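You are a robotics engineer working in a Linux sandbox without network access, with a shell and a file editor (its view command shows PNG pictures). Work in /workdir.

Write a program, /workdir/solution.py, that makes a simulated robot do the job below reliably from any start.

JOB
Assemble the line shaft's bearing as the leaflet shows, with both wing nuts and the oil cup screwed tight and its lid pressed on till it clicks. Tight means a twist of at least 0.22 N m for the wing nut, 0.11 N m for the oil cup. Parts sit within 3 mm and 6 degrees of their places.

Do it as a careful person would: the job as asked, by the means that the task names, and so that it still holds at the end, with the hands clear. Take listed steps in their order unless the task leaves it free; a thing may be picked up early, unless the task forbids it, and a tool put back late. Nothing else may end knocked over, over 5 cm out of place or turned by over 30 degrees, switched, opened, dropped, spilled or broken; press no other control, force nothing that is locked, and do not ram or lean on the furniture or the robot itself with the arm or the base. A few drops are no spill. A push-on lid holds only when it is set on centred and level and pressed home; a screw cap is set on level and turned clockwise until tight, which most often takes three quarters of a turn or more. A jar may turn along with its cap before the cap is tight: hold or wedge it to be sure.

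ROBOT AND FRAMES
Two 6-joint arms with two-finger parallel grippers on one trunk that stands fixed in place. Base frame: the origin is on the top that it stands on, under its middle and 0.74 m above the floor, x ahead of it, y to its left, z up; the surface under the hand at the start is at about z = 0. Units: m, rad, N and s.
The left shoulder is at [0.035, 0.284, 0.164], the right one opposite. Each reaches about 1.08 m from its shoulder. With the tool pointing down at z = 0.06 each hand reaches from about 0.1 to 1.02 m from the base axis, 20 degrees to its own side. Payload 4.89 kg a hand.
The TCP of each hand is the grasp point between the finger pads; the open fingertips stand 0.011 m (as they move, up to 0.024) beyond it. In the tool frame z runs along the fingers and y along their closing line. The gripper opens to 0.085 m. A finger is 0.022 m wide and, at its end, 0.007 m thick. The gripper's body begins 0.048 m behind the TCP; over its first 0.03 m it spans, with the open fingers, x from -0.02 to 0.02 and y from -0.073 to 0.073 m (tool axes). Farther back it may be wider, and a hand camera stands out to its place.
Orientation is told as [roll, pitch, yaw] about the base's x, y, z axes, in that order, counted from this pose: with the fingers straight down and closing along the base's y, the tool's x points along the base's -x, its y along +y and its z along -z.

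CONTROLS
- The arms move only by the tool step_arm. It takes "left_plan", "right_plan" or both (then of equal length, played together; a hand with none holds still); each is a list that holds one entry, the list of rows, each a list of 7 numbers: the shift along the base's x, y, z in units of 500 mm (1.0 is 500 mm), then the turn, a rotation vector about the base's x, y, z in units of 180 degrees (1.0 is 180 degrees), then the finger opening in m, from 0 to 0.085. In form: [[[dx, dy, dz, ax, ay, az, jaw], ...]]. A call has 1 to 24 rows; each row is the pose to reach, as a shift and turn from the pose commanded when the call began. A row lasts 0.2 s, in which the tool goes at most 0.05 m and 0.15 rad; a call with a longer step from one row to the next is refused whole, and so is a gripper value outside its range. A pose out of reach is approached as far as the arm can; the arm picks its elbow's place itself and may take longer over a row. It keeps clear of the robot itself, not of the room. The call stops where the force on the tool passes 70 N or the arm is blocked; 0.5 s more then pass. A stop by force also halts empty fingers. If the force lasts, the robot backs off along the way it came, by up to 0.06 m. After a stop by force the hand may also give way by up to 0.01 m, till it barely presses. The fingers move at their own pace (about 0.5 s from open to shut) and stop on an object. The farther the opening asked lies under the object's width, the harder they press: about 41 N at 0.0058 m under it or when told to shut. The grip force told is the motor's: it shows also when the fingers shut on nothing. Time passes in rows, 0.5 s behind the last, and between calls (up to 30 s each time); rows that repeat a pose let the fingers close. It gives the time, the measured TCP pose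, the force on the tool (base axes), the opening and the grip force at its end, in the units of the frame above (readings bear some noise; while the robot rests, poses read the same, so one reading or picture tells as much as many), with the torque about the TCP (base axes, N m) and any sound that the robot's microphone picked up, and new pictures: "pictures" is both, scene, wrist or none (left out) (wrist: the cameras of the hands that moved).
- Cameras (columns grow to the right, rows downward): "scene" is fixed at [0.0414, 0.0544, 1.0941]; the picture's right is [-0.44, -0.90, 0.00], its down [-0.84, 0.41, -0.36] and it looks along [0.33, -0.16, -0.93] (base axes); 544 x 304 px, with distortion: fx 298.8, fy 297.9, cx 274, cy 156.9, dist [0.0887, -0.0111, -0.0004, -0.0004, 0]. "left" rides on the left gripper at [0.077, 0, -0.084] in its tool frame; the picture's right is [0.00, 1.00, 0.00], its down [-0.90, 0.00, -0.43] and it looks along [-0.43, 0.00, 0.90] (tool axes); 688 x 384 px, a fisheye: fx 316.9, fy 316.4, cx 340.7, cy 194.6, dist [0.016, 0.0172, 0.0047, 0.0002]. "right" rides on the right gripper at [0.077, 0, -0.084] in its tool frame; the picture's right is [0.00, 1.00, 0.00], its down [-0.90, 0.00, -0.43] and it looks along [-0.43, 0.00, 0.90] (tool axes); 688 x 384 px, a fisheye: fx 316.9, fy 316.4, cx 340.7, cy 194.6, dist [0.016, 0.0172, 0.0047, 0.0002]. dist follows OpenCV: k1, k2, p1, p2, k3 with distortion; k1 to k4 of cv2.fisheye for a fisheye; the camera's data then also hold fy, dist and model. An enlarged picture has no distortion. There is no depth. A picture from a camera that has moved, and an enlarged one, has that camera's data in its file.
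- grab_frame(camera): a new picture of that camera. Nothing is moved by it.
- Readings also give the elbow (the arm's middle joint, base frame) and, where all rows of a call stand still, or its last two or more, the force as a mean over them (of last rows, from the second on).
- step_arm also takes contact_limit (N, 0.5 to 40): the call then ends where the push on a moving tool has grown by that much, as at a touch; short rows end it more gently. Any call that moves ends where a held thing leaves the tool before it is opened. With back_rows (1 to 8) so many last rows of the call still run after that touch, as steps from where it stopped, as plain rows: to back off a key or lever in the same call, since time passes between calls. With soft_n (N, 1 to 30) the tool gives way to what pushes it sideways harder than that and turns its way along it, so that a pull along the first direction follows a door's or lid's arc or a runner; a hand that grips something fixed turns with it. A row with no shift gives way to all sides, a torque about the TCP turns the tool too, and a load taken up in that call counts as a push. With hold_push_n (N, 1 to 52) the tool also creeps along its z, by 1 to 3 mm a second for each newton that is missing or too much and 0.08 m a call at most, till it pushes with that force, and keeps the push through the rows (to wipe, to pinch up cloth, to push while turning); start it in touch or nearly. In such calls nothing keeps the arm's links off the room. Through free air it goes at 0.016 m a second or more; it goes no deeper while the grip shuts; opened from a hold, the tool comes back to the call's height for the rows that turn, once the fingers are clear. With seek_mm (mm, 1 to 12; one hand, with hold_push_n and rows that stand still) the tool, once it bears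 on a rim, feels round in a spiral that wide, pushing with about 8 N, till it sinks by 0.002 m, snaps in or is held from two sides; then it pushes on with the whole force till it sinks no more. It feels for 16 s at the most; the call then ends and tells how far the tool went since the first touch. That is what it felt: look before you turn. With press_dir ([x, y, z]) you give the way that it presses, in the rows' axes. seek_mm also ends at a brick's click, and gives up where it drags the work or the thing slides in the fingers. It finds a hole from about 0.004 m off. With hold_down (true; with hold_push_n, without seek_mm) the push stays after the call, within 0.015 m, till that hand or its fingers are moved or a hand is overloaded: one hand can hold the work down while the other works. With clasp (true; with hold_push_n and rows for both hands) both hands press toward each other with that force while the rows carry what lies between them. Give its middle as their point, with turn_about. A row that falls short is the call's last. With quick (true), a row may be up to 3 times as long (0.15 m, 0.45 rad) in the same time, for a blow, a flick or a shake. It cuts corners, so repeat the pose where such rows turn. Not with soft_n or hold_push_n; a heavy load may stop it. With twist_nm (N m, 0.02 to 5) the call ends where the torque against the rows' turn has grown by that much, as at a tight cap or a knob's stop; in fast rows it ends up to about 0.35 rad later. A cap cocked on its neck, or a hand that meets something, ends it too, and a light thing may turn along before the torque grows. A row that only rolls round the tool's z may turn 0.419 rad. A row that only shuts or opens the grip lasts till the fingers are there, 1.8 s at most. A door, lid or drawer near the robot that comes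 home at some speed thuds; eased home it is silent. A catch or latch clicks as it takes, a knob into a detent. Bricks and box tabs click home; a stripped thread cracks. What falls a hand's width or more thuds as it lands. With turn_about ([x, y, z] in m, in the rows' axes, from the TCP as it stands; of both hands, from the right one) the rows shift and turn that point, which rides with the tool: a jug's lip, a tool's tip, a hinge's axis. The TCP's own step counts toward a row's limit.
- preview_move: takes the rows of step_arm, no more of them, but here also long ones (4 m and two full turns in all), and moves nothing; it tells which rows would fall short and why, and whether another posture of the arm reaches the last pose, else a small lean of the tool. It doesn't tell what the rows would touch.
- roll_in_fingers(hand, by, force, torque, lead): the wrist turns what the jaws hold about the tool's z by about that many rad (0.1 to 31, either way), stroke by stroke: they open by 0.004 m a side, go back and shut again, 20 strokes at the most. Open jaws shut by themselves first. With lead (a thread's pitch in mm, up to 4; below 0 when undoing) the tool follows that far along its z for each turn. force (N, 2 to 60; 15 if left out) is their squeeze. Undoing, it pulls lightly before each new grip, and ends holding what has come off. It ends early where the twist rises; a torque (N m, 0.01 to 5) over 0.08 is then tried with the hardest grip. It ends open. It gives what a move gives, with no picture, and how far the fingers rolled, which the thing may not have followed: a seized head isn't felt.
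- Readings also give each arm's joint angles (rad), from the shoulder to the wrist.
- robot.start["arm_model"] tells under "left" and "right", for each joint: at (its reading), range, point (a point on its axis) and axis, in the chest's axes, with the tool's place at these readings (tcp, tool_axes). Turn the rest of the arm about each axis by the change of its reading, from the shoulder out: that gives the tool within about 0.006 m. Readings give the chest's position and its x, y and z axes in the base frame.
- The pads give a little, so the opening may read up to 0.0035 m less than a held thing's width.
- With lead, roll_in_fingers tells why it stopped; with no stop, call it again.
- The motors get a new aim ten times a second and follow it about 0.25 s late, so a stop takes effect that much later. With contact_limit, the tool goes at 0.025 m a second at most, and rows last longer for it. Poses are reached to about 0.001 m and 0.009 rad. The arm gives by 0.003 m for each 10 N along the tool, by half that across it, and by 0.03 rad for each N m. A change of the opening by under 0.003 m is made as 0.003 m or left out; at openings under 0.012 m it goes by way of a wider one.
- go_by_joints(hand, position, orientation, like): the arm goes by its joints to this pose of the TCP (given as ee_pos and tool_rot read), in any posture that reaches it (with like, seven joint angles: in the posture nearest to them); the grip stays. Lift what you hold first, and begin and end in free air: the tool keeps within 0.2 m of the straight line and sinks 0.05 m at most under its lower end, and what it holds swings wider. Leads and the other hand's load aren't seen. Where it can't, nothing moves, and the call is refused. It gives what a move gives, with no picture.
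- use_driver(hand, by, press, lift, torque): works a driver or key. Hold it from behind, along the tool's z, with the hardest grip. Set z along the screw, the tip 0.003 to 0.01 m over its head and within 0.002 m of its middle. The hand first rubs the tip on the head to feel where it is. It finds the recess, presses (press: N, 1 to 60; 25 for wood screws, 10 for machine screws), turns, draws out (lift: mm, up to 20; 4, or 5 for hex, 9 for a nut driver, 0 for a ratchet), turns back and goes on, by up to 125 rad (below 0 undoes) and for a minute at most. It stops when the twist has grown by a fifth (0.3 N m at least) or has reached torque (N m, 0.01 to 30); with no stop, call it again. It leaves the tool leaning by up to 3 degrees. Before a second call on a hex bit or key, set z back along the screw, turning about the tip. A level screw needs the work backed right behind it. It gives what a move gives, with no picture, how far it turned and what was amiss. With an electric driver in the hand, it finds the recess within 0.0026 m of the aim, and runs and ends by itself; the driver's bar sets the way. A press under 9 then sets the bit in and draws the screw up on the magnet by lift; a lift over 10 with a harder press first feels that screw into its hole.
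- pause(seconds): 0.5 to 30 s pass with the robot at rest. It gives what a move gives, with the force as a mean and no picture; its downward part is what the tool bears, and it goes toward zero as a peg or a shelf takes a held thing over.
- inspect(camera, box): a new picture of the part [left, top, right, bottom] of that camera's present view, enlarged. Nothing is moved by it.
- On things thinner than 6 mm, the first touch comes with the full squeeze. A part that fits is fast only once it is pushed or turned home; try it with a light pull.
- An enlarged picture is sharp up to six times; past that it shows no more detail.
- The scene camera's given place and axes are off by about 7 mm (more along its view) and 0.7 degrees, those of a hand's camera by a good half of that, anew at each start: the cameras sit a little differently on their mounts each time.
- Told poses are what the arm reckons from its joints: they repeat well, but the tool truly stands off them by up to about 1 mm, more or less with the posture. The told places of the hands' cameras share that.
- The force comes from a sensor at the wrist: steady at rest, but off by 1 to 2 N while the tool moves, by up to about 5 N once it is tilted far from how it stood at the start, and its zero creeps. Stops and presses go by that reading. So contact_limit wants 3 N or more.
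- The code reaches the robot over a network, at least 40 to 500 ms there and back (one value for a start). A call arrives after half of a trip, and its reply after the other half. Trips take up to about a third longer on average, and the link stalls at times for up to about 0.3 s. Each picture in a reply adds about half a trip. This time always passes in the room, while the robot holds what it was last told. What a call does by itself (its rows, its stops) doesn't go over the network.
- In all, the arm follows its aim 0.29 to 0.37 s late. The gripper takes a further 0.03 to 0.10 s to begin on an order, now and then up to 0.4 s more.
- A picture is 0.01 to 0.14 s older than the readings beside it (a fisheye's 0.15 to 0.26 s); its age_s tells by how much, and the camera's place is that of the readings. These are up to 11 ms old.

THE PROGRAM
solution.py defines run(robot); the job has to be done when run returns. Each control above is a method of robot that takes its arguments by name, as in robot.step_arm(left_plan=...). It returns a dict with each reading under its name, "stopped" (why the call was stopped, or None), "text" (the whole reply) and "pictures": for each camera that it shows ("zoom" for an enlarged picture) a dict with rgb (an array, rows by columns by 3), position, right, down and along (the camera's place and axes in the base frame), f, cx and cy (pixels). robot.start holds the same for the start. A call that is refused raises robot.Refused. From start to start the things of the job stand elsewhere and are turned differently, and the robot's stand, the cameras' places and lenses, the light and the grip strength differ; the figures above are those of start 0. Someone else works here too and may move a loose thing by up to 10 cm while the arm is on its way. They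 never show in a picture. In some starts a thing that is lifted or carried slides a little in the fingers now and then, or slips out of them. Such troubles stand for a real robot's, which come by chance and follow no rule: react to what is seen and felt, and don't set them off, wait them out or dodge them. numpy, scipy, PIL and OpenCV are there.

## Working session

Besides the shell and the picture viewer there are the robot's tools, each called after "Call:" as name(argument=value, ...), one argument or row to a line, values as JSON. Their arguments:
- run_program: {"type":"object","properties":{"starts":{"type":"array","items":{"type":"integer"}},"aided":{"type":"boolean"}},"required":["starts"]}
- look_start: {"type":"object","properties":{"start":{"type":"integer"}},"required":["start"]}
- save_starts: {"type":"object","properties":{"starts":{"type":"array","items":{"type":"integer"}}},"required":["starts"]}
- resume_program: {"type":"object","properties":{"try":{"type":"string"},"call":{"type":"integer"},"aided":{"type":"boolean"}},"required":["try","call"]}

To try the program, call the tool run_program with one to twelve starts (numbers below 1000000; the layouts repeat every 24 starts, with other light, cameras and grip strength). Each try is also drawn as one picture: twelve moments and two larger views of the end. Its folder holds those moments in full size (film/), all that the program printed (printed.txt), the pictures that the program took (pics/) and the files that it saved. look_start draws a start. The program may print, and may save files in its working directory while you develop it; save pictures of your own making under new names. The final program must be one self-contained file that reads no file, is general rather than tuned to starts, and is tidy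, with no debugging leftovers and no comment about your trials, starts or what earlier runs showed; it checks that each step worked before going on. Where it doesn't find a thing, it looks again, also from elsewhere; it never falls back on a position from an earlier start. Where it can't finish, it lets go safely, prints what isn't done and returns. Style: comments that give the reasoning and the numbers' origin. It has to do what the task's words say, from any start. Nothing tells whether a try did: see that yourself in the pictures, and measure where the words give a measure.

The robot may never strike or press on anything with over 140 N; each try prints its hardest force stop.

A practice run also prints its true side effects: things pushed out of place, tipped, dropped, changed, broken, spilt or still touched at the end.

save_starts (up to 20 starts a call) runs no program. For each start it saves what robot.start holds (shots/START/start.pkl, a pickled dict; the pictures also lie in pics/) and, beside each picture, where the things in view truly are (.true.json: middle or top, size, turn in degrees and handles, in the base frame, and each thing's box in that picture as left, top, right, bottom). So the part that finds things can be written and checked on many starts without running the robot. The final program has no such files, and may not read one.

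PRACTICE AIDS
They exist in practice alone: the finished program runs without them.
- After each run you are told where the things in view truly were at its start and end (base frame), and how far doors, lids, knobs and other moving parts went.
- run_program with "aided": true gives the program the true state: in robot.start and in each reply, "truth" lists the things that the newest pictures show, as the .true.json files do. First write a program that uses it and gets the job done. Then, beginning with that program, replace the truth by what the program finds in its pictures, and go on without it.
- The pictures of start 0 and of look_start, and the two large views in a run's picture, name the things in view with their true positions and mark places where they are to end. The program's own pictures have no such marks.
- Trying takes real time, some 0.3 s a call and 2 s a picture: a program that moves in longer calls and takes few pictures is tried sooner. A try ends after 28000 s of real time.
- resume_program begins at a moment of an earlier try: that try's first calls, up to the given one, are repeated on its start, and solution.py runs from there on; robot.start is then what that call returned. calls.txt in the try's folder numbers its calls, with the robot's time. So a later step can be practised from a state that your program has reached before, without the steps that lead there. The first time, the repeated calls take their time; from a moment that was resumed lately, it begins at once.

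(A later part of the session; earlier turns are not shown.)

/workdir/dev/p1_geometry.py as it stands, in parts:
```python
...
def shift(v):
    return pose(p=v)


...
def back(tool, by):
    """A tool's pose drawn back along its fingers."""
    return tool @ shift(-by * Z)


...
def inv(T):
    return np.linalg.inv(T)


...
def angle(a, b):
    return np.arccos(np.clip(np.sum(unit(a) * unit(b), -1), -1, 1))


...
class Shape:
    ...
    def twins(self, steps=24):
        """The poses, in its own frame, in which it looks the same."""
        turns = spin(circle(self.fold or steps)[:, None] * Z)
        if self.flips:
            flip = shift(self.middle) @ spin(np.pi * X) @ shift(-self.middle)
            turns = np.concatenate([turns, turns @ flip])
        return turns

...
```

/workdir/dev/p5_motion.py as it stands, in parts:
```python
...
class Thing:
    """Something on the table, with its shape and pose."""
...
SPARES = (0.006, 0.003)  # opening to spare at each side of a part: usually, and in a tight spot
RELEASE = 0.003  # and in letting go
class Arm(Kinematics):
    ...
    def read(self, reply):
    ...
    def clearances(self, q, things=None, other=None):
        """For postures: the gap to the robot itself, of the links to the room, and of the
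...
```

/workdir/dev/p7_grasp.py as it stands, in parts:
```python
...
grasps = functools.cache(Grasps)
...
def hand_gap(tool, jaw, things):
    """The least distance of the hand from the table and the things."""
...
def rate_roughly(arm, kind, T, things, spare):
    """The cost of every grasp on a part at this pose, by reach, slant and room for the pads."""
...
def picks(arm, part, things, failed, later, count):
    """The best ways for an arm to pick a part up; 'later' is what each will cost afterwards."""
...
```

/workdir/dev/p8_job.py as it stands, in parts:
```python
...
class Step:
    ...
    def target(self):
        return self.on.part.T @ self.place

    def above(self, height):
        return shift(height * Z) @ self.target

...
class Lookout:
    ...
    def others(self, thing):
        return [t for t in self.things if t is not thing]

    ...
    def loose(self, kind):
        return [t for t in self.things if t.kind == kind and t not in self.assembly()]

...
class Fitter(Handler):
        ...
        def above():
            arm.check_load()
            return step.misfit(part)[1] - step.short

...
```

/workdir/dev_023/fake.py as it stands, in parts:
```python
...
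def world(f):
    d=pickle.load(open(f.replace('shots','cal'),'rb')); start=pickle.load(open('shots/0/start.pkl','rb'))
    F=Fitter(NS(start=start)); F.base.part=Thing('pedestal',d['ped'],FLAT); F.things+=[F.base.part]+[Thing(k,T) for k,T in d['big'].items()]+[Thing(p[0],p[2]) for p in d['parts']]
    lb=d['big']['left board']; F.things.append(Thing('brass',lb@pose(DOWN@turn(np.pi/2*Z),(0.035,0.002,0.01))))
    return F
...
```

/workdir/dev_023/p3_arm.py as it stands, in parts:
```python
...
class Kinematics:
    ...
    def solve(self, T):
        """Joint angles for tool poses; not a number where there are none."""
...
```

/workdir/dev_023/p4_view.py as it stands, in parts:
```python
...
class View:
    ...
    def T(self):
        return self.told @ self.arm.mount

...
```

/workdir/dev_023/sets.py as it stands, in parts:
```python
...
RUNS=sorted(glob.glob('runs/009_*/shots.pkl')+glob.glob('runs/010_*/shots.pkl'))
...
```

```bash
cd /workdir; sed -n 401,800p dev/p8_job.py; cat dev/p9_run.py dev/h.py dev/e1.py dev/fake.py mk.sh
```

```text
        arm.pause(0.5)
        # The pads' give takes up to 3.5 mm off the reading.
        if not -0.0045 < arm.width - pick.width < 0.003 or arm.width < 0.002:
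            arm.set_jaw(max(arm.width, pick.width) + 2 * pick.spare)
            arm.withdraw()
            raise Trouble(f'the fingers did not shut on the {part.kind} as they should')
        arm.held, arm.grip, arm.span = part, inv(pick.grasp), pick.width

    def pick_up(self, pick, part, views):
        arm, before = pick.arm, part.T
        arm.other.park()
        self.tried.append(part.T @ pick.grasp)
        arm.jaw = WIDE
        arm.travel(back(part.T @ pick.grasp, STAND_OFF))
        arm.pause(SETTLE)
        # A last look, in case it was moved meanwhile.
        view = arm.picture(part.middle, part.shape.radius + 0.015)
        if self.confirm(part.kind, part.T, view, MM, self.others(part)) < FAIR:
            raise Trouble(f'the {part.kind} has moved')
        fit([part], views + [view], [1.5 * MM, 1.2 * MM, MM], self.others(part))
        self.take(pick, part, shift(part.middle - apply(before, part.shape.middle)) @ before @ pick.grasp)
        # The heaviest part, the shaft, weighs 5 N.
        left = arm.feel_to(shift(0.04 * Z) @ arm.aim, 0.005, 14)
        arm.check_load()
        if left > 0.03:
            arm.let_go()
            raise Trouble(f'the {part.kind} is held fast')

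    def hand_over(self, giver, taker, where):
        """Pass the part on. Both cameras measure it from afar, and again from close by."""
        a, b, part = giver.arm, taker.arm, giver.arm.held
        a.travel(where @ giver.grasp)
        b.jaw = WIDE
        b.travel(back(where @ taker.grasp, PARTING))
        for away in (PARTING, 0.03):
            b.line(back(part.T @ taker.grasp, away), 0.01)
            b.pause(SETTLE)
            self.gauge(a, [arm.picture(part.middle, part.shape.radius + 0.015) for arm in (a, b)])
            if hands_apart(giver._replace(grasp=inv(a.grip)), taker) < 0:
                b.withdraw()
                raise Trouble(f'the {part.kind} has slid in the fingers')
            if away == PARTING:
                a.carry(where @ inv(a.grip))
                b.set_jaw(taker.width + 2 * SPARES[0])
        self.take(taker, part, part.T @ taker.grasp)
        a.let_go(SPARES[0], PARTING)

    def put_down(self, arm):
        """Lay what the hand holds on a free, flat spot."""
        part, things = arm.held, self.others(arm.held)
        arm.other.park()
        spots = np.array(list(itertools.product(
            np.arange(0.2, 0.5, 0.02), -arm.side * np.arange(0, 0.43, 0.02), (0, 0.01))))
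        disc = np.concatenate([r * heading(circle(24)) for r in np.arange(0, part.shape.radius + 0.03, 0.008)])
        uneven = np.abs(distance_from(things, spots[:, None] + disc + 0.006 * Z) - 0.006) > 0.002
        spots = spots[np.argsort(5 * uneven.mean(1) + uneven.any(1)
                                 + np.linalg.norm(spots - (0.36, -0.25 * arm.side, 0), axis=1))]
        attitudes = [arm.aim[:3, :3]] * bool(angle(arm.aim[:3, 2], -Z) < 1.0) + [DOWN]
        for R, spot, yaw in itertools.product(attitudes, spots[:30], (0, 0.8, -0.8, 1.6, -1.6, 2.4, -2.4, 3.1)):
            tool = pose(turn(yaw * Z) @ R)
            low = apply(tool, np.vstack([apply(arm.grip, part.shape.skin), pad_points(arm.span)]))[:, 2].min()
            tool[:3, 3] = spot - np.r_[apply(tool @ arm.grip, part.shape.middle)[:2], low]
            if rate_closely(arm, shift(0.003 * Z) @ tool, arm.span, SPARES[0], things, None) < 0.5:
                arm.travel(shift(0.03 * Z) @ tool)
                arm.line(shift(-0.002 * Z) @ tool, 0.003, contact_limit=5)
                arm.let_go(SPARES[0])
                return
        raise Trouble(f'there is no free spot for the {part.kind}')

    def fetch(self, step, part, views):
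        """Bring the part into a hand, held so that it can be mounted. Gives that arm."""
        plan = self.plan(step, part)
        if not plan:
            near = self.nearest_arm(part)
            for pick in (rough_picks(near, part, self.others(part), self.tried)
                         or rough_picks(near.other, part, self.others(part), self.tried))[:1]:
                self.pick_up(pick, part, views)
                self.put_down(pick.arm)
            raise Trouble(f'the {part.kind} lay where it could not be taken for mounting')
        pick, taker, where = plan
        self.pick_up(pick, part, views)
        if taker:
            self.hand_over(pick, taker, where)
        return (taker or pick).arm


# ------------------------------------------------------------------- mounting

PITCH = 1.5 * MM  # of the studs and the cup, from the turns that they take to go down
ATTEMPTS = 14  # for each step


class Fitter(Handler):
    """Mounts the parts."""

    def watch(self, arm, point, half):
        """A picture by the other arm, from the side that the working hand's camera can't see."""
        part, own = arm.held, unit(apply(arm.tool, LENS[:3, 3]) - point)
        skin = apply(part.T, part.shape.skin[::4])

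        def cost(tools):
            eyes = apply(tools, LENS[:3, 3])
            hidden = [hands_hide([(arm.tool, arm.width)], eye, skin).mean() for eye in eyes]
            return 1.5 * np.abs(unit(eyes - point) @ own) + 2 * np.array(hidden)

        arm.other.jaw = WIDE
        return arm.other.look(point, half, 0.25, (0.8, 1.0, 1.2), cost)

    def line_up(self, arm, step):
        """Hold the part just over its place. Each camera sees part and place in one picture,
        so the arms' own errors drop out."""
        part = arm.held
        tool = self.placing(arm, step, part, arm.grip, arm.span)[1]
        if tool is None:
            raise Trouble(f'the {step.name} can not be set in as it is held')
        twin = inv(step.above(step.short)) @ tool @ arm.grip
        # The first look is from above the whole assembly, in case that was moved meanwhile.
        top = max(apply(t.T, t.shape.skin)[:, 2].max() for t in self.assembly())
        height = max(step.hover, top - apply(step.target, part.shape.skin)[:, 2].min()) + 0.008
        arm.other.park()
        arm.travel(step.above(height) @ twin @ inv(arm.grip))
        for n in range(4):
            place = apply(step.target, part.shape.middle)
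            point = (part.middle + place) / 2
            half = max(part.shape.radius + 0.015, 0.04) + np.linalg.norm(point - place)
            if n:
                arm.pause(SETTLE)
            views = [arm.other.picture(point, half) if n else self.watch(arm, point, half),
                     arm.picture(point, half)]
            self.gauge(arm, views, step.on.part)
            if step.on is self.base:
                self.ride_along()
            tool = step.above(step.hover) @ twin @ inv(arm.grip)
            if np.isnan(arm.solve(tool)).any() or hand_gap(tool, arm.span, self.others(part)) < 0:
                raise Trouble(f'the {part.kind} has slid in the fingers')
            off, tilt = gap(part.T, tool @ arm.grip)
            # The aim is moved by what is missing, as the arm stands a little off its aim.
            arm.carry(tool @ inv(arm.tool) @ arm.aim, 0.01)
            if off < MM and tilt < 0.025:
                return

    def lower(self, arm, step):
        """Take the part straight down to where the first grip ends, feeling round if it
        catches on a rim. Gives how far above that it stays."""
        part = arm.held

        def above():
            arm.check_load()
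            return step.misfit(part)[1] - step.short

        arm.feel_to(shift(-(above() + 1.5 * MM) * Z) @ arm.aim, 0.002)
        if above() > 2 * MM:
            arm.follow([arm.aim] * 5, hold_push_n=8, seek_mm=3, press_dir=[0, 0, -1])
        return above()

    def set_in(self, arm, step):
        """Mount a part that only has to be laid in its place."""
        # Guided by seat or stud, it may sink the last millimetres by itself.
        if self.lower(arm, step) > 0.005:
            arm.carry(shift(step.hover * Z) @ arm.aim, 0.005)
            raise Trouble(f'the {step.name} does not go in')
        step.part = arm.held
        arm.let_go()

    def stroke(self, arm, axis, by, twist, step):
        """Turn clockwise along the thread, in rows of 'step'. Gives whether the twist rose."""
        reply = arm.follow(screwed(arm.aim, axis, by * shares(by / step), PITCH), twist_nm=twist)
        return 'torque' in reply['stopped']

    def start_thread(self, arm, step):
        """Set a screwed part on, give it half a turn and try it with a light pull."""
        part = arm.held
        self.lower(arm, step)
        arm.other.park()
        arm.line(shift(-0.7 * MM * Z) @ arm.aim)  # about 2 N on the thread
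        self.stroke(arm, part.T[:3, 3], np.pi, TIGHT[step.kind], 0.2)
        arm.check_load()
        seated, aim = part.T, arm.aim
        arm.line(shift(0.006 * Z) @ arm.aim, 0.001, contact_limit=4)
        if part.T[2, 3] > seated[2, 3] + 0.003:
            arm.carry(shift(step.hover * Z) @ arm.aim, 0.005)
            raise Trouble(f'the thread of the {step.name} does not take')
        arm.line(aim)
        step.part = part
        arm.let_go()

    def tighten(self, arm, axis, zero, goal):
        """Turn on in small steps till the twist, read at rest, passes the goal. Gives the
        highest reading."""
        highest = 0.0
        for _ in range(20):
            arm.follow([screwed(arm.aim, axis, 0.025)] * 4)
            highest = max(highest, arm.torque[2] - zero)
            if highest > goal:
                break
        return highest

    def over_screw(self, arm, step, reach):
        """Bring the hand over a screwed part. Gives the point on its axis, and the tool's pose
        at the start of a stroke once the part is home, with the fingertips 'reach' above its foot."""
        axis = np.r_[step.part.T[:2, 3], step.target[2, 3]]
        cost, start = self.wound_up(arm, pose(DOWN, axis + (reach + fingertip(arm.jaw)) * Z), axis,
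                                    self.things)
        if cost == np.inf:
            raise Trouble(f'the wrist has no room to turn the {step.name}')
        arm.other.park()
        arm.travel(shift((step.short + 0.03) * Z) @ start)
        return axis, start

    def swing_back(self, arm, T, lead=0.0):
        """Roll the wrist back to a pose, or to 'lead' clockwise of it, and settle there."""
        by = arm.rolled(T) - lead
        T = screwed(T, T[:3, 3], lead)
        arm.follow(screwed(T, T[:3, 3], by * np.r_[1, 1 - shares(abs(by) / 0.35)]))
        arm.arrive(T)

    def screw_nut(self, arm, step):
        """Run a wing nut down and tighten it. The pads would slip on it, so the fingers stay
        open round its hub and push the wings like a fork, half a turn at a stroke."""
        nut, lift = step.part, shift(0.024 * Z)
        arm.jaw = FORK
        # The fingertips reach to 6 mm above the nut's foot; its wings are 25 mm high.
        axis, start = self.over_screw(arm, step, 0.006)
        height = max(0.0, step.misfit(nut)[1])
        wings = np.arctan2(start[1, 0], start[0, 0]) - np.arctan2(nut.T[1, 0], nut.T[0, 0])
        for _ in range(int(2 * step.short / PITCH) + 10):
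            # The fork comes down where the wings are, or up to 0.3 rad ahead of them.
            lead = max(0.0, (wings + 0.3) % np.pi - 0.3)
            down = screwed(shift(height * Z) @ start, axis, lead)
            self.swing_back(arm, lift @ shift(height * Z) @ start, lead)
            if arm.feel_to(down, 0.004, 5) > 0.004:  # it came down on them
                arm.line(lift @ down)
                wings += 0.8
                continue
            zero, twist = arm.torque[2], 0.0
            # A stop takes effect late, so the last strokes are slow.
            if self.stroke(arm, axis, np.pi + SLACK - lead, 0.15, 0.15 if height > 0.0025 else 0.06):
                # Twice the asked twist covers the sensor's noise.
                twist = self.tighten(arm, axis, zero, 2 * TIGHT['nut'])
            wings = arm.rolled(start) - SLACK
            height = max(0.0, height - max(0.0, wings - lead) * PITCH / (2 * np.pi))
            arm.line(screwed(arm.aim, axis, -0.3))
            arm.line(lift @ arm.aim)
            if twist > 2 * TIGHT['nut']:
                return
        raise Trouble(f'the {step.name} does not get tight')

    def screw_cup(self, arm, step):
        """Screw the oil cup in by its wall, half a turn at a grip."""
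        width = 0.03
        arm.jaw = width + 2 * SPARES[0]
        axis, start = self.over_screw(arm, step, 0.021)
        height, twist = max(0.0, step.misfit(step.part)[1]), 0.0
        if arm.feel_to(shift(height * Z) @ start, 0.004, 5) > 0.003:
            arm.withdraw()
            raise Trouble('the fingers do not pass the oil cup')
        for _ in range(int(2 * step.short / PITCH) + 8):
            self.swing_back(arm, shift(height * Z) @ start)
            arm.pause(0.5)
            zero, before, twist = arm.torque[2], twist, 0.0
            arm.set_jaw(width - FIRM)
            if arm.width < width - 0.005:
                break
            if self.stroke(arm, axis, np.pi, 0.08, 0.15 if height > 0.0015 else 0.08):
                twist = self.tighten(arm, axis, zero, 2 * TIGHT['cup'])
            height = max(0.0, height - arm.rolled(start) * PITCH / (2 * np.pi))
            arm.set_jaw(width + 2 * SPARES[0])
            # A weak grip may slip short of twice the asked twist; then two grips have to agree.
            if twist > 2 * TIGHT['cup'] or min(twist, before) > 1.5 * TIGHT['cup']:
                arm.withdraw()
                return
        arm.set_jaw(width + 2 * SPARES[0])
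        arm.withdraw()
        raise Trouble('the oil cup does not get tight')

    def press_lid(self, arm, step):
        """Press the lid on with the shut fingertips on its knob, harder each time, till it clicks."""
        arm.jaw = 0.0
        knob = np.r_[step.part.T[:2, 3], step.target[2, 3] + 0.023 + fingertip(0)]
        tool = screwed(self.wound_up(arm, pose(DOWN, knob), knob, self.things)[1], knob, SWEEP / 2)
        arm.other.park()
        arm.travel(shift(0.025 * Z) @ tool)
        arm.arrive(shift((step.short + 0.008) * Z) @ tool)
        arm.line(tool, 0.002, contact_limit=5)
        for push in (18, 28, 38):
            arm.follow([arm.aim] * 10, hold_push_n=push)
            if self.clicked():
                break
        arm.withdraw()
        if not self.clicked():
            raise Trouble('the lid does not click')

    def clicked(self):
        return any(word in sound for arm in self.arms for sound in arm.heard for word in ('click', 'snap'))

    def put_on(self, step, afresh):
        """Find a part for the step and set it on its place. One that lies there already is
        left there, unless it is to be set on afresh. Gives the arm that is to go on with it."""
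        if self.loose(step.kind) and not self.stale:
            self.glance(self.nearest_arm(self.loose(step.kind)[0]))
        if self.stale or not self.loose(step.kind):
            self.survey()
        if not self.loose(step.kind):
            raise Trouble(f'no {step.kind} is found')
        # First comes one that has fallen on the assembly, then the one that needs least turning over.
        part = min(self.loose(step.kind), key=lambda t: angle(t.T[:3, 2], step.target[:3, 2])
                   * (not t.shape.flips) - 4 * (self.base.part.distance(t.middle) < 0.015 + t.shape.radius / 2))
        views = self.examine(part)
        if step.begun(part) and not afresh:
            step.part = part
            return self.handiest(step)
        arm = self.fetch(step, part, views)
        self.line_up(arm, step)
        for each in self.arms:
            each.heard.clear()
        (self.start_thread if step.kind in TIGHT else self.set_in)(arm, step)
        return arm

    def handiest(self, step):
        """The arm that has most room to work on the step's place from above."""
        axis = step.target[:3, 3]
        return min(self.arms, key=lambda arm: self.wound_up(arm, pose(DOWN, axis + 0.04 * Z), axis, self.things)[0])

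    def mount(self, step):
        """Do a step, or go on with one that was begun, and see that it is done."""
        afresh = False
        if step.part:
            if self.stale:
                self.survey()
            arm = self.handiest(step)
            self.inspect(arm, step)
            screwed_down = step.kind in TIGHT and step.misfit(step.part)[1] < step.short - PITCH
            if not (screwed_down or step.home(step.part)):
                step.part, afresh = None, True
        if not step.part:
            arm = self.put_on(step, afresh)
        finish = {'nut': self.screw_nut, 'cup': self.screw_cup, 'lid': self.press_lid}.get(step.kind)
        if finish:
            finish(arm, step)
        self.inspect(arm, step)
        if not step.home(step.part):
            raise Trouble(f'the {step.name} does not sit right')
        step.part.leeway, step.done = SEATED, True
        self.ride_along()

    def empty_hands(self):
        for arm in self.arms:
            with contextlib.suppress(Trouble):
                arm.check_load()
            if arm.held:
                self.put_down(arm)

    def do(self, step):
        """Try a step till it is done, each time from what is seen anew."""
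        self.tried = []
        for _ in range(ATTEMPTS):
            try:
                self.empty_hands()
                self.mount(step)
                return
            except Trouble as trouble:
                print(f'{step.name}: {trouble}')

    def assemble(self):
        for arm in self.arms:
            # Before anything is known, the hands rise above the leaflet's 0.27 m and draw back.
            x, y, z = arm.tool[:3, 3]
            arm.line(pose(DOWN, (min(x, 0.45), y, max(z, 0.34))))
        for step in self.steps:
            self.do(step)
            if not step.done:
                break

    def stand_clear(self):
        """End with both hands empty and away from the work."""
        with contextlib.suppress(Trouble):
            self.empty_hands()
        for arm in self.arms:
            with contextlib.suppress(Trouble):
                if arm.held:  # there was no way to a free spot, so it is set down where it is
                    arm.line(shift(-arm.tool[2, 3] * Z) @ arm.aim, 0.005, contact_limit=5)
                    arm.let_go()
                arm.jaw = WIDE
                arm.park()


def run(robot):
    fitter = Fitter(robot)
    fitter.assemble()
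    fitter.stand_clear()
    undone = [step.name for step in fitter.steps if not step.done]
    print('Not done: ' + ', '.join(undone) if undone else 'The bearing is assembled.')


# ======== development harness
import pickle, time, traceback, base64, zlib
KIND={'half brass':'brass','collared shaft':'shaft','boxwood spacer':'spacer','iron yoke':'yoke','wing nut':'nut','oil cup':'cup','oil cup lid':'lid','bearing pedestal':'pedestal'}
np.set_printoptions(precision=4,suppress=True,linewidth=200)
class Spy:
    def __init__(s,r,state):
        s.r=r; s.Refused=r.Refused; s.shots=[]; s.F=None; s.truth=[]; s.n=0; s.t=0; s.verbose=False; s.log=open('log.txt','w')
        s.start=dict(r.start)
        if state: s.start={**r.start,**state['start']}; s.n=state['n']
        s.truth=r.start.get('truth') or []
    def __getattr__(s,name):
        f=getattr(s.r,name)
        def call(**kw):
            o=f(**kw); s.n+=1; s.t=o.get('t',s.t)
            if o.get('truth'): s.truth=o['truth']
            if name=='inspect':
                a=s.F.arms[kw['camera']=='right']; z=dict(o['pictures']['zoom'])
                z.update(hand=a.name,tool=a.tool,width=a.width,otool=a.other.tool,owidth=a.other.width,n=s.n,truth=o.get('truth'),mount=a.mount,things=[(t.kind,t.T) for t in s.F.things])
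                s.shots.append(z); line=f'{s.n} inspect {a.name}'
            else:
                h=kw.get('hand') or ('left' if 'left_plan' in kw else 'right' if 'right_plan' in kw else None)
                line=f'{s.n} t{s.t:.1f} {name} '+' '.join(f'{k}={v if not k.endswith("plan") else len(v[0])}' for k,v in kw.items())
                for h in [h] if h else ['left','right']:
                    line+=f" | {np.round(o[h+'_ee_pos'],4)} F{np.round(o[h+'_contact_force'],1)} M{np.round(o[h+'_torque'],3)} w{o[h+'_gripper_width']} g{o[h+'_grip_force']}"
                words=[l for l in o['text'].split('\n') if not l.startswith(('t:','left_','right_','chest','left joints','right joints')) and l.strip()]
                if o['stopped'] or words: line+=f" {words or o['stopped']}"
            print(line,file=s.log,flush=True)
            if s.verbose: print('     ',line)
            return o
        return call
def true_error(robot,thing):
    c=[t for t in robot.truth if KIND.get(t['name'])==thing.kind]
    if not c: return 'no truth'
    t=min(c,key=lambda t:np.linalg.norm(t['centre']-thing.middle))
    return f"true-est {np.round((t['centre']-thing.middle)*1000,1)} tilt {t['tilt']} yaw {t['yaw']}"
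def checkpoint(F,robot,name):
    idx=lambda t: None if t is None else F.things.index(t)
    keep={k:robot.start[k] for k in('arm_model','chest position')}
    keep['pictures']={h:{**robot.start['pictures'][h],'rgb':np.zeros((384,688,3),np.uint8)} for h in('left','right')}
    st=dict(n=robot.n,start=keep,things=[(t.kind,t.T,t.leeway) for t in F.things],parts=[idx(s.part) for s in [F.base]+F.steps],done=[s.done for s in F.steps],stale=F.stale,surveys=F.surveys,
        arms=[dict(mount=a.mount,jaw=a.jaw,aim=a.aim,grip=a.grip,span=getattr(a,'span',0),held=idx(a.held),tool=a.tool,q=a.q,width=a.width) for a in F.arms])
    pickle.dump(st,open(f'cp_{name}.pkl','wb')); print(f'# checkpoint {name} at call {robot.n}, t {robot.t:.0f}, real {time.time()-T0:.0f}',file=robot.log)
def restore(F,st):
    F.things+=[Thing(k,T,l) for k,T,l in st['things']]
    F.stale,F.surveys=st['stale'],st['surveys']
    for s,d in zip(F.steps,st['done']): s.done=d
    for s,i in zip([F.base]+F.steps,st['parts']): s.part=None if i is None else F.things[i]
    for a,d in zip(F.arms,st['arms']):
        a.__dict__.update(d); a.held=None if d['held'] is None else F.things[d['held']]
def run(robot):
    global T0; T0=time.time()
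    st=pickle.loads(zlib.decompress(base64.b64decode(STATE))) if STATE else None
    if st and 'left_ee_pos' not in robot.start: robot.start=robot.pause(seconds=0.5); st['n']+=1
    robot=Spy(robot,st); F=robot.F=Fitter(robot); F.robot=robot
    if st: restore(F,st)
    try: experiment(F,robot)
    except Exception: traceback.print_exc(file=__import__('sys').stdout)
    finally:
        for z in robot.shots: z['rgb']=cv2.imencode('.png',z['rgb'])[1]
        pickle.dump(robot.shots,open('shots.pkl','wb')); print('real',round(time.time()-T0),'sim',robot.t,'pictures',len(robot.shots))
import builtins
def trace(F,robot):
    say=builtins.print
    def both(*a,**k):
        if k.get('loud',True): say(*a,**{x:y for x,y in k.items() if x!='loud'})
        if 'file' not in k: say('#',*a,file=robot.log,flush=True)
    globals()['print']=both
    def note(*a): both('  ',*a,loud=False)
    F.note=note
    def wrap(name,after):
        f=getattr(F,name)
        def g(*a,**k):
            t0=time.process_time()
            try: r=f(*a,**k)
            except Trouble:
                with contextlib.suppress(Exception): after('TROUBLE',*a,**k)
                raise
            after(r,*a,**k); return r
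        setattr(F,name,g)
    R=lambda x,n=2: round(float(x),n)
    mis=lambda s,p: [R(v*1000,1) for v in s.misfit(p)]
    wrap('examine',lambda r,p: note('examine',p.kind,R(p.match),np.round(p.middle,4),R(np.degrees(angle(p.T[:3,2],Z)),0),true_error(robot,p)))
    wrap('confirm',lambda r,kind,*a: note('confirm',kind,R(r)))
    wrap('plan',lambda r,*a: note('plan',r and (r[0].arm.name,R(r[0].cost),R(r[0].width,3),r[0].spare,r[1] and (R(r[1].width,3),np.round(r[2][:3,3],2)))))
    wrap('gauge',lambda r,arm,views,mate=None: note('gauge',R(arm.held.match),mate and R(mate.match),mate and mis(next(s for s in F.steps if not s.done),arm.held)))
    wrap('lower',lambda r,arm,step: note('lower',R(r*1000,1),mis(step,arm.held),arm.force))
    wrap('inspect',lambda r,arm,step: note('inspect',R(step.part.match),R(step.on.part.match),mis(step,step.part),true_error(robot,step.part)))
    wrap('tighten',lambda r,*a: note('tighten',R(r)))
    wrap('start_thread',lambda r,arm,step: checkpoint(F,robot,f'started{F.steps.index(step)}'))
    def surveyed(r):
        for t in F.things:
            if t not in F.assembly(): note('found',t.kind,np.round(t.middle,3),R(t.match),true_error(robot,t))
        checkpoint(F,robot,f'survey{F.surveys}')
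    wrap('survey',surveyed)
    do=F.do
    def traced(step):
        if step.done: return
        note('====',step.name); do(step); checkpoint(F,robot,str(F.steps.index(step)))
    F.do=traced
def whole(F,robot,last=9):
    if STATE:
        for step in F.steps[:last+1]:
            F.do(step)
            if not step.done: break
    else: F.assemble()
    F.stand_clear()
    print('UNDONE',[s.name for s in F.steps if not s.done])
def experiment(F,robot):
    trace(F,robot); whole(F,robot)
exec(open('dev/sets.py').read()); load(7,8)
def world(f):
    d=pickle.load(open(f.replace('shots','cal'),'rb')); start=pickle.load(open('shots/0/start.pkl','rb'))
    F=Fitter(NS(start=start)); F.base.part=Thing('pedestal',d['ped'],FLAT); F.things+=[F.base.part]+[Thing(k,T) for k,T in d['big'].items()]+[Thing(p[0],p[2]) for p in d['parts']]
    lb=d['big']['left board']; F.things.append(Thing('brass',lb@pose(DOWN@turn(np.pi/2*Z),(0.035,0.002,0.01))))
    return F
def revive(f):
    st=pickle.load(open(f,'rb')); start=pickle.load(open('shots/0/start.pkl','rb')); start.update(st['start'])
    F=Fitter(NS(start=start)); F.things+=[Thing(*t) for t in st['things']]
    for s,i in zip([F.base]+F.steps,st['parts']): s.part=None if i is None else F.things[i]
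    for s,d in zip(F.steps,st.get('done',[])): s.done=d
    for a,d in zip(F.arms,st['arms']):
        a.__dict__.update(d); a.held=None if d['held'] is None else F.things[d['held']]
    return F
def put(a,T): a.tool=a.aim=T; a.q=a.solve(T)
#!/bin/bash
# mk.sh experiment.py [checkpoint.pkl]
cd /workdir
cat dev/p[1-8]_*.py dev/h.py $1 > solution.py
if [ -n "$2" ]; then python - <<PY >> solution.py
import base64,zlib,pickle,sys
b=open('$2','rb').read(); print('STATE=%r'%base64.b64encode(zlib.compress(b)).decode()); print('resume at call',pickle.loads(b)['n'],file=sys.stderr)
PY
else echo "STATE=None" >> solution.py; fi
python -m py_compile solution.py
```

```bash
cd /workdir; cat tmp/a.py; cat dev/sets.py; cat tmp/a0.txt tmp/a1.txt | grep -i brass | head -60
```

```text
exec(open('dev/fake.py').read())
kinds=sys.argv[3].split(',') if len(sys.argv)>3 else None
for f in RUNS[int(sys.argv[1]):int(sys.argv[2])]:
    F=world(f); print(f)
    for step in F.steps:
        parts=F.loose(step.kind)
        if not parts: step.part=Thing(step.kind,step.target); F.things.append(step.part); continue
        part=min(parts,key=lambda t: angle(t.T[:3,2],step.target[:3,2])*(not t.shape.flips)); t0=time.time()
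        if not kinds or step.kind in kinds:
            plan=F.plan(step,part)
            if plan:
                p,t,w=plan; T=part.T@p.grasp
                s=f'{p.arm.name} w{p.width*1000:.0f} sp{p.spare*1000:.0f} cost{p.cost:.1f} tilt{np.degrees(angle(T[:3,2],-Z)):.0f}'
                if t: s+=f' -> w{t.width*1000:.0f} at {np.round(w[:3,3],2)} spread{np.degrees(angle(p.grasp[:3,2],t.grasp[:3,2])):.0f}'
                q=t or p; c,T=F.placing(q.arm,step,part,inv(q.grasp),q.width); s+=f' place {c:.1f}'
            else: s='ROUGH '+' '.join(f'{p.cost:.1f}/w{p.width*1000:.0f}' for p in rough_picks(F.nearest_arm(part),part,F.others(part),[]))
            print(f'  {step.name:17s} {np.round(part.middle,3)} t{np.degrees(angle(part.T[:3,2],Z)):.0f} {s} ({time.time()-t0:.1f}s)')
        part.T=step.target; step.part=part
exec(open('dev/off.py').read()); load(1,2,3,4,5,6)
KIND={'half brass':'brass','collared shaft':'shaft','boxwood spacer':'spacer','iron yoke':'yoke','wing nut':'nut','oil cup':'cup','oil cup lid':'lid'}
RUNS=sorted(glob.glob('runs/009_*/shots.pkl')+glob.glob('runs/010_*/shots.pkl'))
def dataset(f,cal=True):
    S=pickle.load(open(f,'rb')); V,arms=mkviews(S)
    for v,z in zip(V,S): v.truth=z['truth'] or []
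    c=f.replace('shots','cal')
    if cal and os.path.exists(c):
        d=pickle.load(open(c,'rb'))
        for h in arms: arms[h].mount=d[h]
    return V,arms
def truth_of(views,name,near=None):
    c=[t for v in views for t in v.truth if t['name']==name]
    if near is not None: c.sort(key=lambda t:np.linalg.norm(np.subtract(t['centre'],near)))
    return c[0] if c else None
  lower half brass  [0.459 0.414 0.017] t45 left w52 sp3 cost1.3 tilt30 place 0.3 (0.7s)
  upper half brass  [0.379 0.333 0.022] t180 left w38 sp3 cost2.4 tilt0 place 0.6 (0.3s)
  lower half brass  [0.201 0.458 0.018] t12 left w52 sp3 cost3.8 tilt33 place 0.2 (0.2s)
  upper half brass  [0.315 0.336 0.022] t180 left w38 sp3 cost2.6 tilt0 place 0.9 (0.3s)
  lower half brass  [0.188 0.299 0.012] t0 left w52 sp3 cost2.9 tilt30 place 0.6 (0.4s)
  upper half brass  [0.325 0.175 0.022] t180 left w38 sp3 cost2.4 tilt0 place 0.5 (0.4s)
  lower half brass  [0.442 0.36  0.017] t12 left w52 sp3 cost1.7 tilt12 place 0.6 (0.5s)
  upper half brass  [0.364 0.337 0.022] t180 left w38 sp3 cost2.4 tilt0 place 0.5 (0.4s)
  lower half brass  [0.34  0.383 0.019] t11 left w52 sp3 cost0.8 tilt11 place 0.4 (0.6s)
  upper half brass  [0.316 0.287 0.022] t180 left w38 sp3 cost2.4 tilt0 place 0.6 (0.4s)
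  lower half brass  [0.245 0.259 0.019] t11 left w52 sp3 cost2.6 tilt34 place 0.3 (0.5s)
  upper half brass  [0.372 0.184 0.022] t180 left w38 sp3 cost2.4 tilt0 place 0.6 (0.6s)
  lower half brass  [0.376 0.419 0.016] t45 ROUGH 0.1/w10 0.1/w10 0.1/w52 0.1/w52 0.3/w54 (2.3s)
  upper half brass  [0.365 0.288 0.022] t180 left w38 sp3 cost2.4 tilt0 place 0.6 (0.3s)
  lower half brass  [0.339 0.424 0.023] t0 left w52 sp3 cost0.8 tilt0 place 0.5 (0.7s)
  upper half brass  [0.365 0.335 0.022] t180 left w38 sp3 cost2.4 tilt0 place 0.6 (0.5s)
  lower half brass  [0.388 0.366 0.016] t45 ROUGH 0.2/w52 0.2/w52 0.3/w52 0.3/w52 0.3/w54 (1.8s)
  upper half brass  [0.366 0.237 0.022] t180 left w38 sp3 cost2.4 tilt0 place 0.5 (0.4s)
  lower half brass  [0.399 0.281 0.018] t7 ROUGH 0.4/w39 0.4/w39 0.6/w53 0.6/w64 0.6/w64 (1.8s)
  upper half brass  [0.363 0.175 0.022] t180 left w38 sp3 cost2.4 tilt0 place 0.5 (0.5s)
  lower half brass  [0.235 0.234 0.018] t12 left w52 sp3 cost2.8 tilt19 place 0.3 (0.3s)
  upper half brass  [0.365 0.339 0.022] t180 left w38 sp3 cost2.4 tilt0 place 0.6 (0.6s)
  lower half brass  [0.252 0.236 0.022] t1 left w52 sp3 cost1.9 tilt1 place 0.5 (1.0s)
  upper half brass  [0.364 0.337 0.022] t180 left w38 sp3 cost2.4 tilt0 place 0.6 (0.4s)
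```

```bash
cd /workdir; cat > tmp/b.py <<'E'
exec(open('dev/fake.py').read())
for i in (6,8,9):
    f=RUNS[i]; F=world(f); print(f)
    step=F.steps[0]; parts=F.loose('brass')
    for t in F.things: 
        if t.kind in('brass','left board','shaft'): print('  ',t.kind,np.round(t.middle,3))
    part=min(parts,key=lambda t: angle(t.T[:3,2],step.target[:3,2]))
    arm=F.arms[0]; things=F.others(part)
    c=rate_roughly(arm,'brass',part.T,things,SPARES[1]); print(' rough finite',np.isfinite(c).sum())
    l=rate_roughly(arm,'brass',step.above(0),things,RELEASE).min(0); print(' later finite',np.isfinite(l).sum(), 'both',np.isfinite(c+l).sum())
    print(' picks',len(picks(arm,part,things,[],l,5)))
E
python tmp/b.py; grep -n "plan\|examine" runs/023_start110/log.txt | head -5
```

```text
runs/010_start110/shots.pkl
   left board [0.33  0.286 0.015]
   shaft [0.216 0.124 0.017]
   brass [0.376 0.419 0.016]
   brass [0.365 0.288 0.022]
 rough finite 210
 later finite 162 both 127
 picks 5
runs/010_start117/shots.pkl
   left board [0.331 0.235 0.015]
   shaft [0.257 0.342 0.023]
   brass [0.388 0.366 0.016]
   brass [0.366 0.237 0.022]
 rough finite 282
 later finite 162 both 154
 picks 5
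runs/010_start118/shots.pkl
   left board [0.328 0.178 0.015]
   shaft [0.21  0.112 0.023]
   brass [0.399 0.281 0.018]
   brass [0.363 0.175 0.022]
 rough finite 333
 later finite 162 both 0
 picks 0
1:1 t1.5 step_arm left_plan=3 | [0.4501 0.1363 0.3583] F[ 0.2 -0.6  0.2] M[0.09 0.05 0.01] w0.0851 g0.1
2:2 t3.2 step_arm right_plan=3 | [ 0.4497 -0.2925  0.3399] F[1.1 0.7 1.4] M[-0.1   0.16  0.  ] w0.0851 g0.0
4:3 t5.5 step_arm right_plan=6 | [ 0.3305 -0.4998  0.3306] F[1.7 0.5 1. ] M[-0.08  0.26 -0.01] w0.0851 g0.0
5:4 t8.1 step_arm left_plan=8 | [0.3182 0.3946 0.3131] F[-0.8 -2.1  0. ] M[ 0.29 -0.06 -0.08] w0.0851 g0.1
8:7 t13.8 step_arm left_plan=12 | [0.3819 0.269  0.3119] F[-0.3 -1.1  0.9] M[ 0.07 -0.11 -0.04] w0.0851 g0.0
```

```bash
cd /workdir; cat > tmp/b.py <<'E'
exec(open('dev/fake.py').read())
for i in (6,8,9):
    f=RUNS[i]; F=world(f); print(f, np.round(F.base.part.middle,3), np.degrees(np.arctan2(F.base.part.T[1,0],F.base.part.T[0,0])))
    for t in F.things: 
        if t.kind in('leaflet','right board'): print('  ',t.kind,np.round(t.middle,3))
    step=F.steps[0]; parts=F.loose('brass')
    part=min(parts,key=lambda t: angle(t.T[:3,2],step.target[:3,2]))
    for arm in F.arms[:1]:
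        things=F.others(part); table=grasps('brass')
        l=rate_roughly(arm,'brass',step.above(0),things,RELEASE).min(0)
        print('later ways',[(w,round(float(l[w].min()),1),table.width[w]) for w in range(len(l)) if np.isfinite(l[w].min())])
        for p in picks(arm,part,things,[],l-np.minimum(table.cost,9),5):
            print('  pick',p.cost,p.width)
            ghost=Thing('brass',step.above(0)); tools=ghost.T@part.shape.twins()@p.grasp
            for tool in tools:
                way=np.array([back(tool,by) for by in (0,.012,.025,.05)]); q=arm.solve(way)
                if np.isnan(q).any(): print('    nan'); continue
                body,links,_=arm.clearances(q,things,arm.other.solve(arm.other.rest))
                ghost.T=tool@inv(p.grasp)
                print('    body',body.min().round(3),'links',links.min().round(3),'gap',hand_gap(tool,p.width,things).round(4),[hand_gap(T,p.width+.006,things+[ghost]).round(4) for T in way], arm.solve(shift(.075*Z)@tool).round(1))
E
python tmp/b.py
```

```text
runs/010_start110/shots.pkl [0.23  0.006 0.05 ] 155.81502597357365
   leaflet [ 0.575 -0.058  0.132]
   right board [ 0.329 -0.264  0.01 ]
later ways [(0, 0.1, np.float64(0.0518)), (1, 0.3, np.float64(0.0518)), (2, 0.8, np.float64(0.0518)), (3, 1.3, np.float64(0.0518)), (4, 1.9, np.float64(0.0518)), (20, 1.9, np.float64(0.0518)), (21, 1.3, np.float64(0.0518)), (22, 0.8, np.float64(0.0518)), (23, 0.3, np.float64(0.0518))]
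  pick 1.4464530425215534 0.0518
    body 0.021 links -0.008 gap -0.0123 [np.float64(-0.0123), np.float64(-0.0062), np.float64(0.003), np.float64(0.01)] [ 1.1  0.1  2.5  3.3  2.1 -2.6]
    body 0.119 links -0.008 gap -0.0122 [np.float64(-0.0122), np.float64(-0.0063), np.float64(0.003), np.float64(0.01)] [0.7 0.4 1.7 1.3 1.3 0.2]
  pick 1.4464530425215574 0.0518
    body 0.01 links -0.008 gap -0.0123 [np.float64(-0.0123), np.float64(-0.0062), np.float64(0.003), np.float64(0.01)] [1.1 0.1 2.5 3.3 2.1 0.6]
    body 0.119 links -0.008 gap -0.0122 [np.float64(-0.0122), np.float64(-0.0063), np.float64(0.003), np.float64(0.01)] [ 0.7  0.4  1.7  1.3  1.3 -2.9]
  pick 1.5615749307747402 0.0518
    body 0.029 links 0.006 gap 0.003 [np.float64(0.003), np.float64(0.003), np.float64(0.003), np.float64(0.01)] [ 1.  -0.   2.4  2.8  1.9  0.6]
    body 0.116 links 0.006 gap 0.003 [np.float64(0.003), np.float64(0.003), np.float64(0.003), np.float64(0.01)] [ 0.8  0.2  1.8  1.6  1.4 -2.8]
  pick 1.561574930774745 0.0518
    body 0.057 links 0.006 gap 0.003 [np.float64(0.003), np.float64(0.003), np.float64(0.003), np.float64(0.01)] [ 1.  -0.   2.4  2.8  1.9 -2.6]
    body 0.116 links 0.006 gap 0.003 [np.float64(0.003), np.float64(0.003), np.float64(0.003), np.float64(0.01)] [0.8 0.2 1.8 1.6 1.4 0.3]
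  pick 2.0099385742442197 0.0518
    body 0.003 links -0.008 gap -0.0122 [np.float64(-0.0122), np.float64(-0.007), np.float64(0.003), np.float64(0.0089)] [1.2 0.4 2.6 3.8 2.3 0.5]
    body 0.123 links -0.008 gap -0.0122 [np.float64(-0.0122), np.float64(-0.007), np.float64(0.003), np.float64(0.0089)] [ 0.7  0.5  1.5  1.   1.3 -3. ]
runs/010_start117/shots.pkl [ 0.304 -0.055  0.05 ] 33.88270709945114
   leaflet [ 0.578 -0.139  0.133]
   right board [ 0.33  -0.316  0.01 ]
later ways [(0, 0.1, np.float64(0.0518)), (1, 0.3, np.float64(0.0518)), (2, 0.9, np.float64(0.0518)), (3, 1.3, np.float64(0.0518)), (4, 1.9, np.float64(0.0518)), (20, 1.9, np.float64(0.0518)), (21, 1.3, np.float64(0.0518)), (22, 0.9, np.float64(0.0518)), (23, 0.3, np.float64(0.0518))]
  pick 1.3420189739680903 0.0518
    body -0.039 links -0.008 gap -0.0122 [np.float64(-0.0122), np.float64(-0.0063), np.float64(0.003), np.float64(0.01)] [ 1.2  0.4  1.8  2.   2.3 -1.3]
    body 0.176 links -0.008 gap -0.0123 [np.float64(-0.0123), np.float64(-0.0062), np.float64(0.003), np.float64(0.01)] [0.5 0.3 1.9 1.8 0.9 1. ]
  pick 1.342018973968091 0.0518
    body -0.039 links -0.008 gap -0.0122 [np.float64(-0.0122), np.float64(-0.0063), np.float64(0.003), np.float64(0.01)] [1.2 0.4 1.8 2.  2.3 1.8]
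    body 0.176 links -0.008 gap -0.0123 [np.float64(-0.0123), np.float64(-0.0062), np.float64(0.003), np.float64(0.01)] [ 0.5  0.3  1.9  1.8  0.9 -2.2]
  pick 1.3444799216320014 0.0518
    body 0.011 links 0.006 gap 0.003 [np.float64(0.003), np.float64(0.003), np.float64(0.003), np.float64(0.01)] [1.1 0.3 1.9 2.1 2.1 1.7]
    body 0.173 links 0.006 gap 0.003 [np.float64(0.003), np.float64(0.003), np.float64(0.003), np.float64(0.01)] [ 0.6  0.2  1.9  1.9  1.1 -2. ]
  pick 1.3444799216320078 0.0518
    body 0.011 links 0.006 gap 0.003 [np.float64(0.003), np.float64(0.003), np.float64(0.003), np.float64(0.01)] [ 1.1  0.3  1.9  2.1  2.1 -1.5]
    body 0.17 links 0.006 gap 0.003 [np.float64(0.003), np.float64(0.003), np.float64(0.003), np.float64(0.01)] [0.6 0.2 1.9 1.9 1.1 1.1]
  pick 1.9461644603543342 0.0518
    body -0.037 links -0.008 gap -0.0122 [np.float64(-0.0122), np.float64(-0.007), np.float64(0.003), np.float64(0.0089)] [1.2 0.5 1.8 1.8 2.6 2.1]
    body 0.173 links -0.008 gap -0.0122 [np.float64(-0.0122), np.float64(-0.007), np.float64(0.003), np.float64(0.0089)] [ 0.4  0.4  1.9  1.5  0.7 -2.4]
runs/010_start118/shots.pkl [ 0.237 -0.087  0.05 ] 171.96502589969023
   leaflet [ 0.581 -0.014  0.133]
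   right board [ 0.332 -0.326  0.01 ]
later ways [(0, 0.1, np.float64(0.0518)), (1, 0.3, np.float64(0.0518)), (2, 0.9, np.float64(0.0518)), (3, 1.3, np.float64(0.0518)), (4, 1.9, np.float64(0.0518)), (20, 1.9, np.float64(0.0518)), (21, 1.3, np.float64(0.0518)), (22, 0.9, np.float64(0.0518)), (23, 0.3, np.float64(0.0518))]
```

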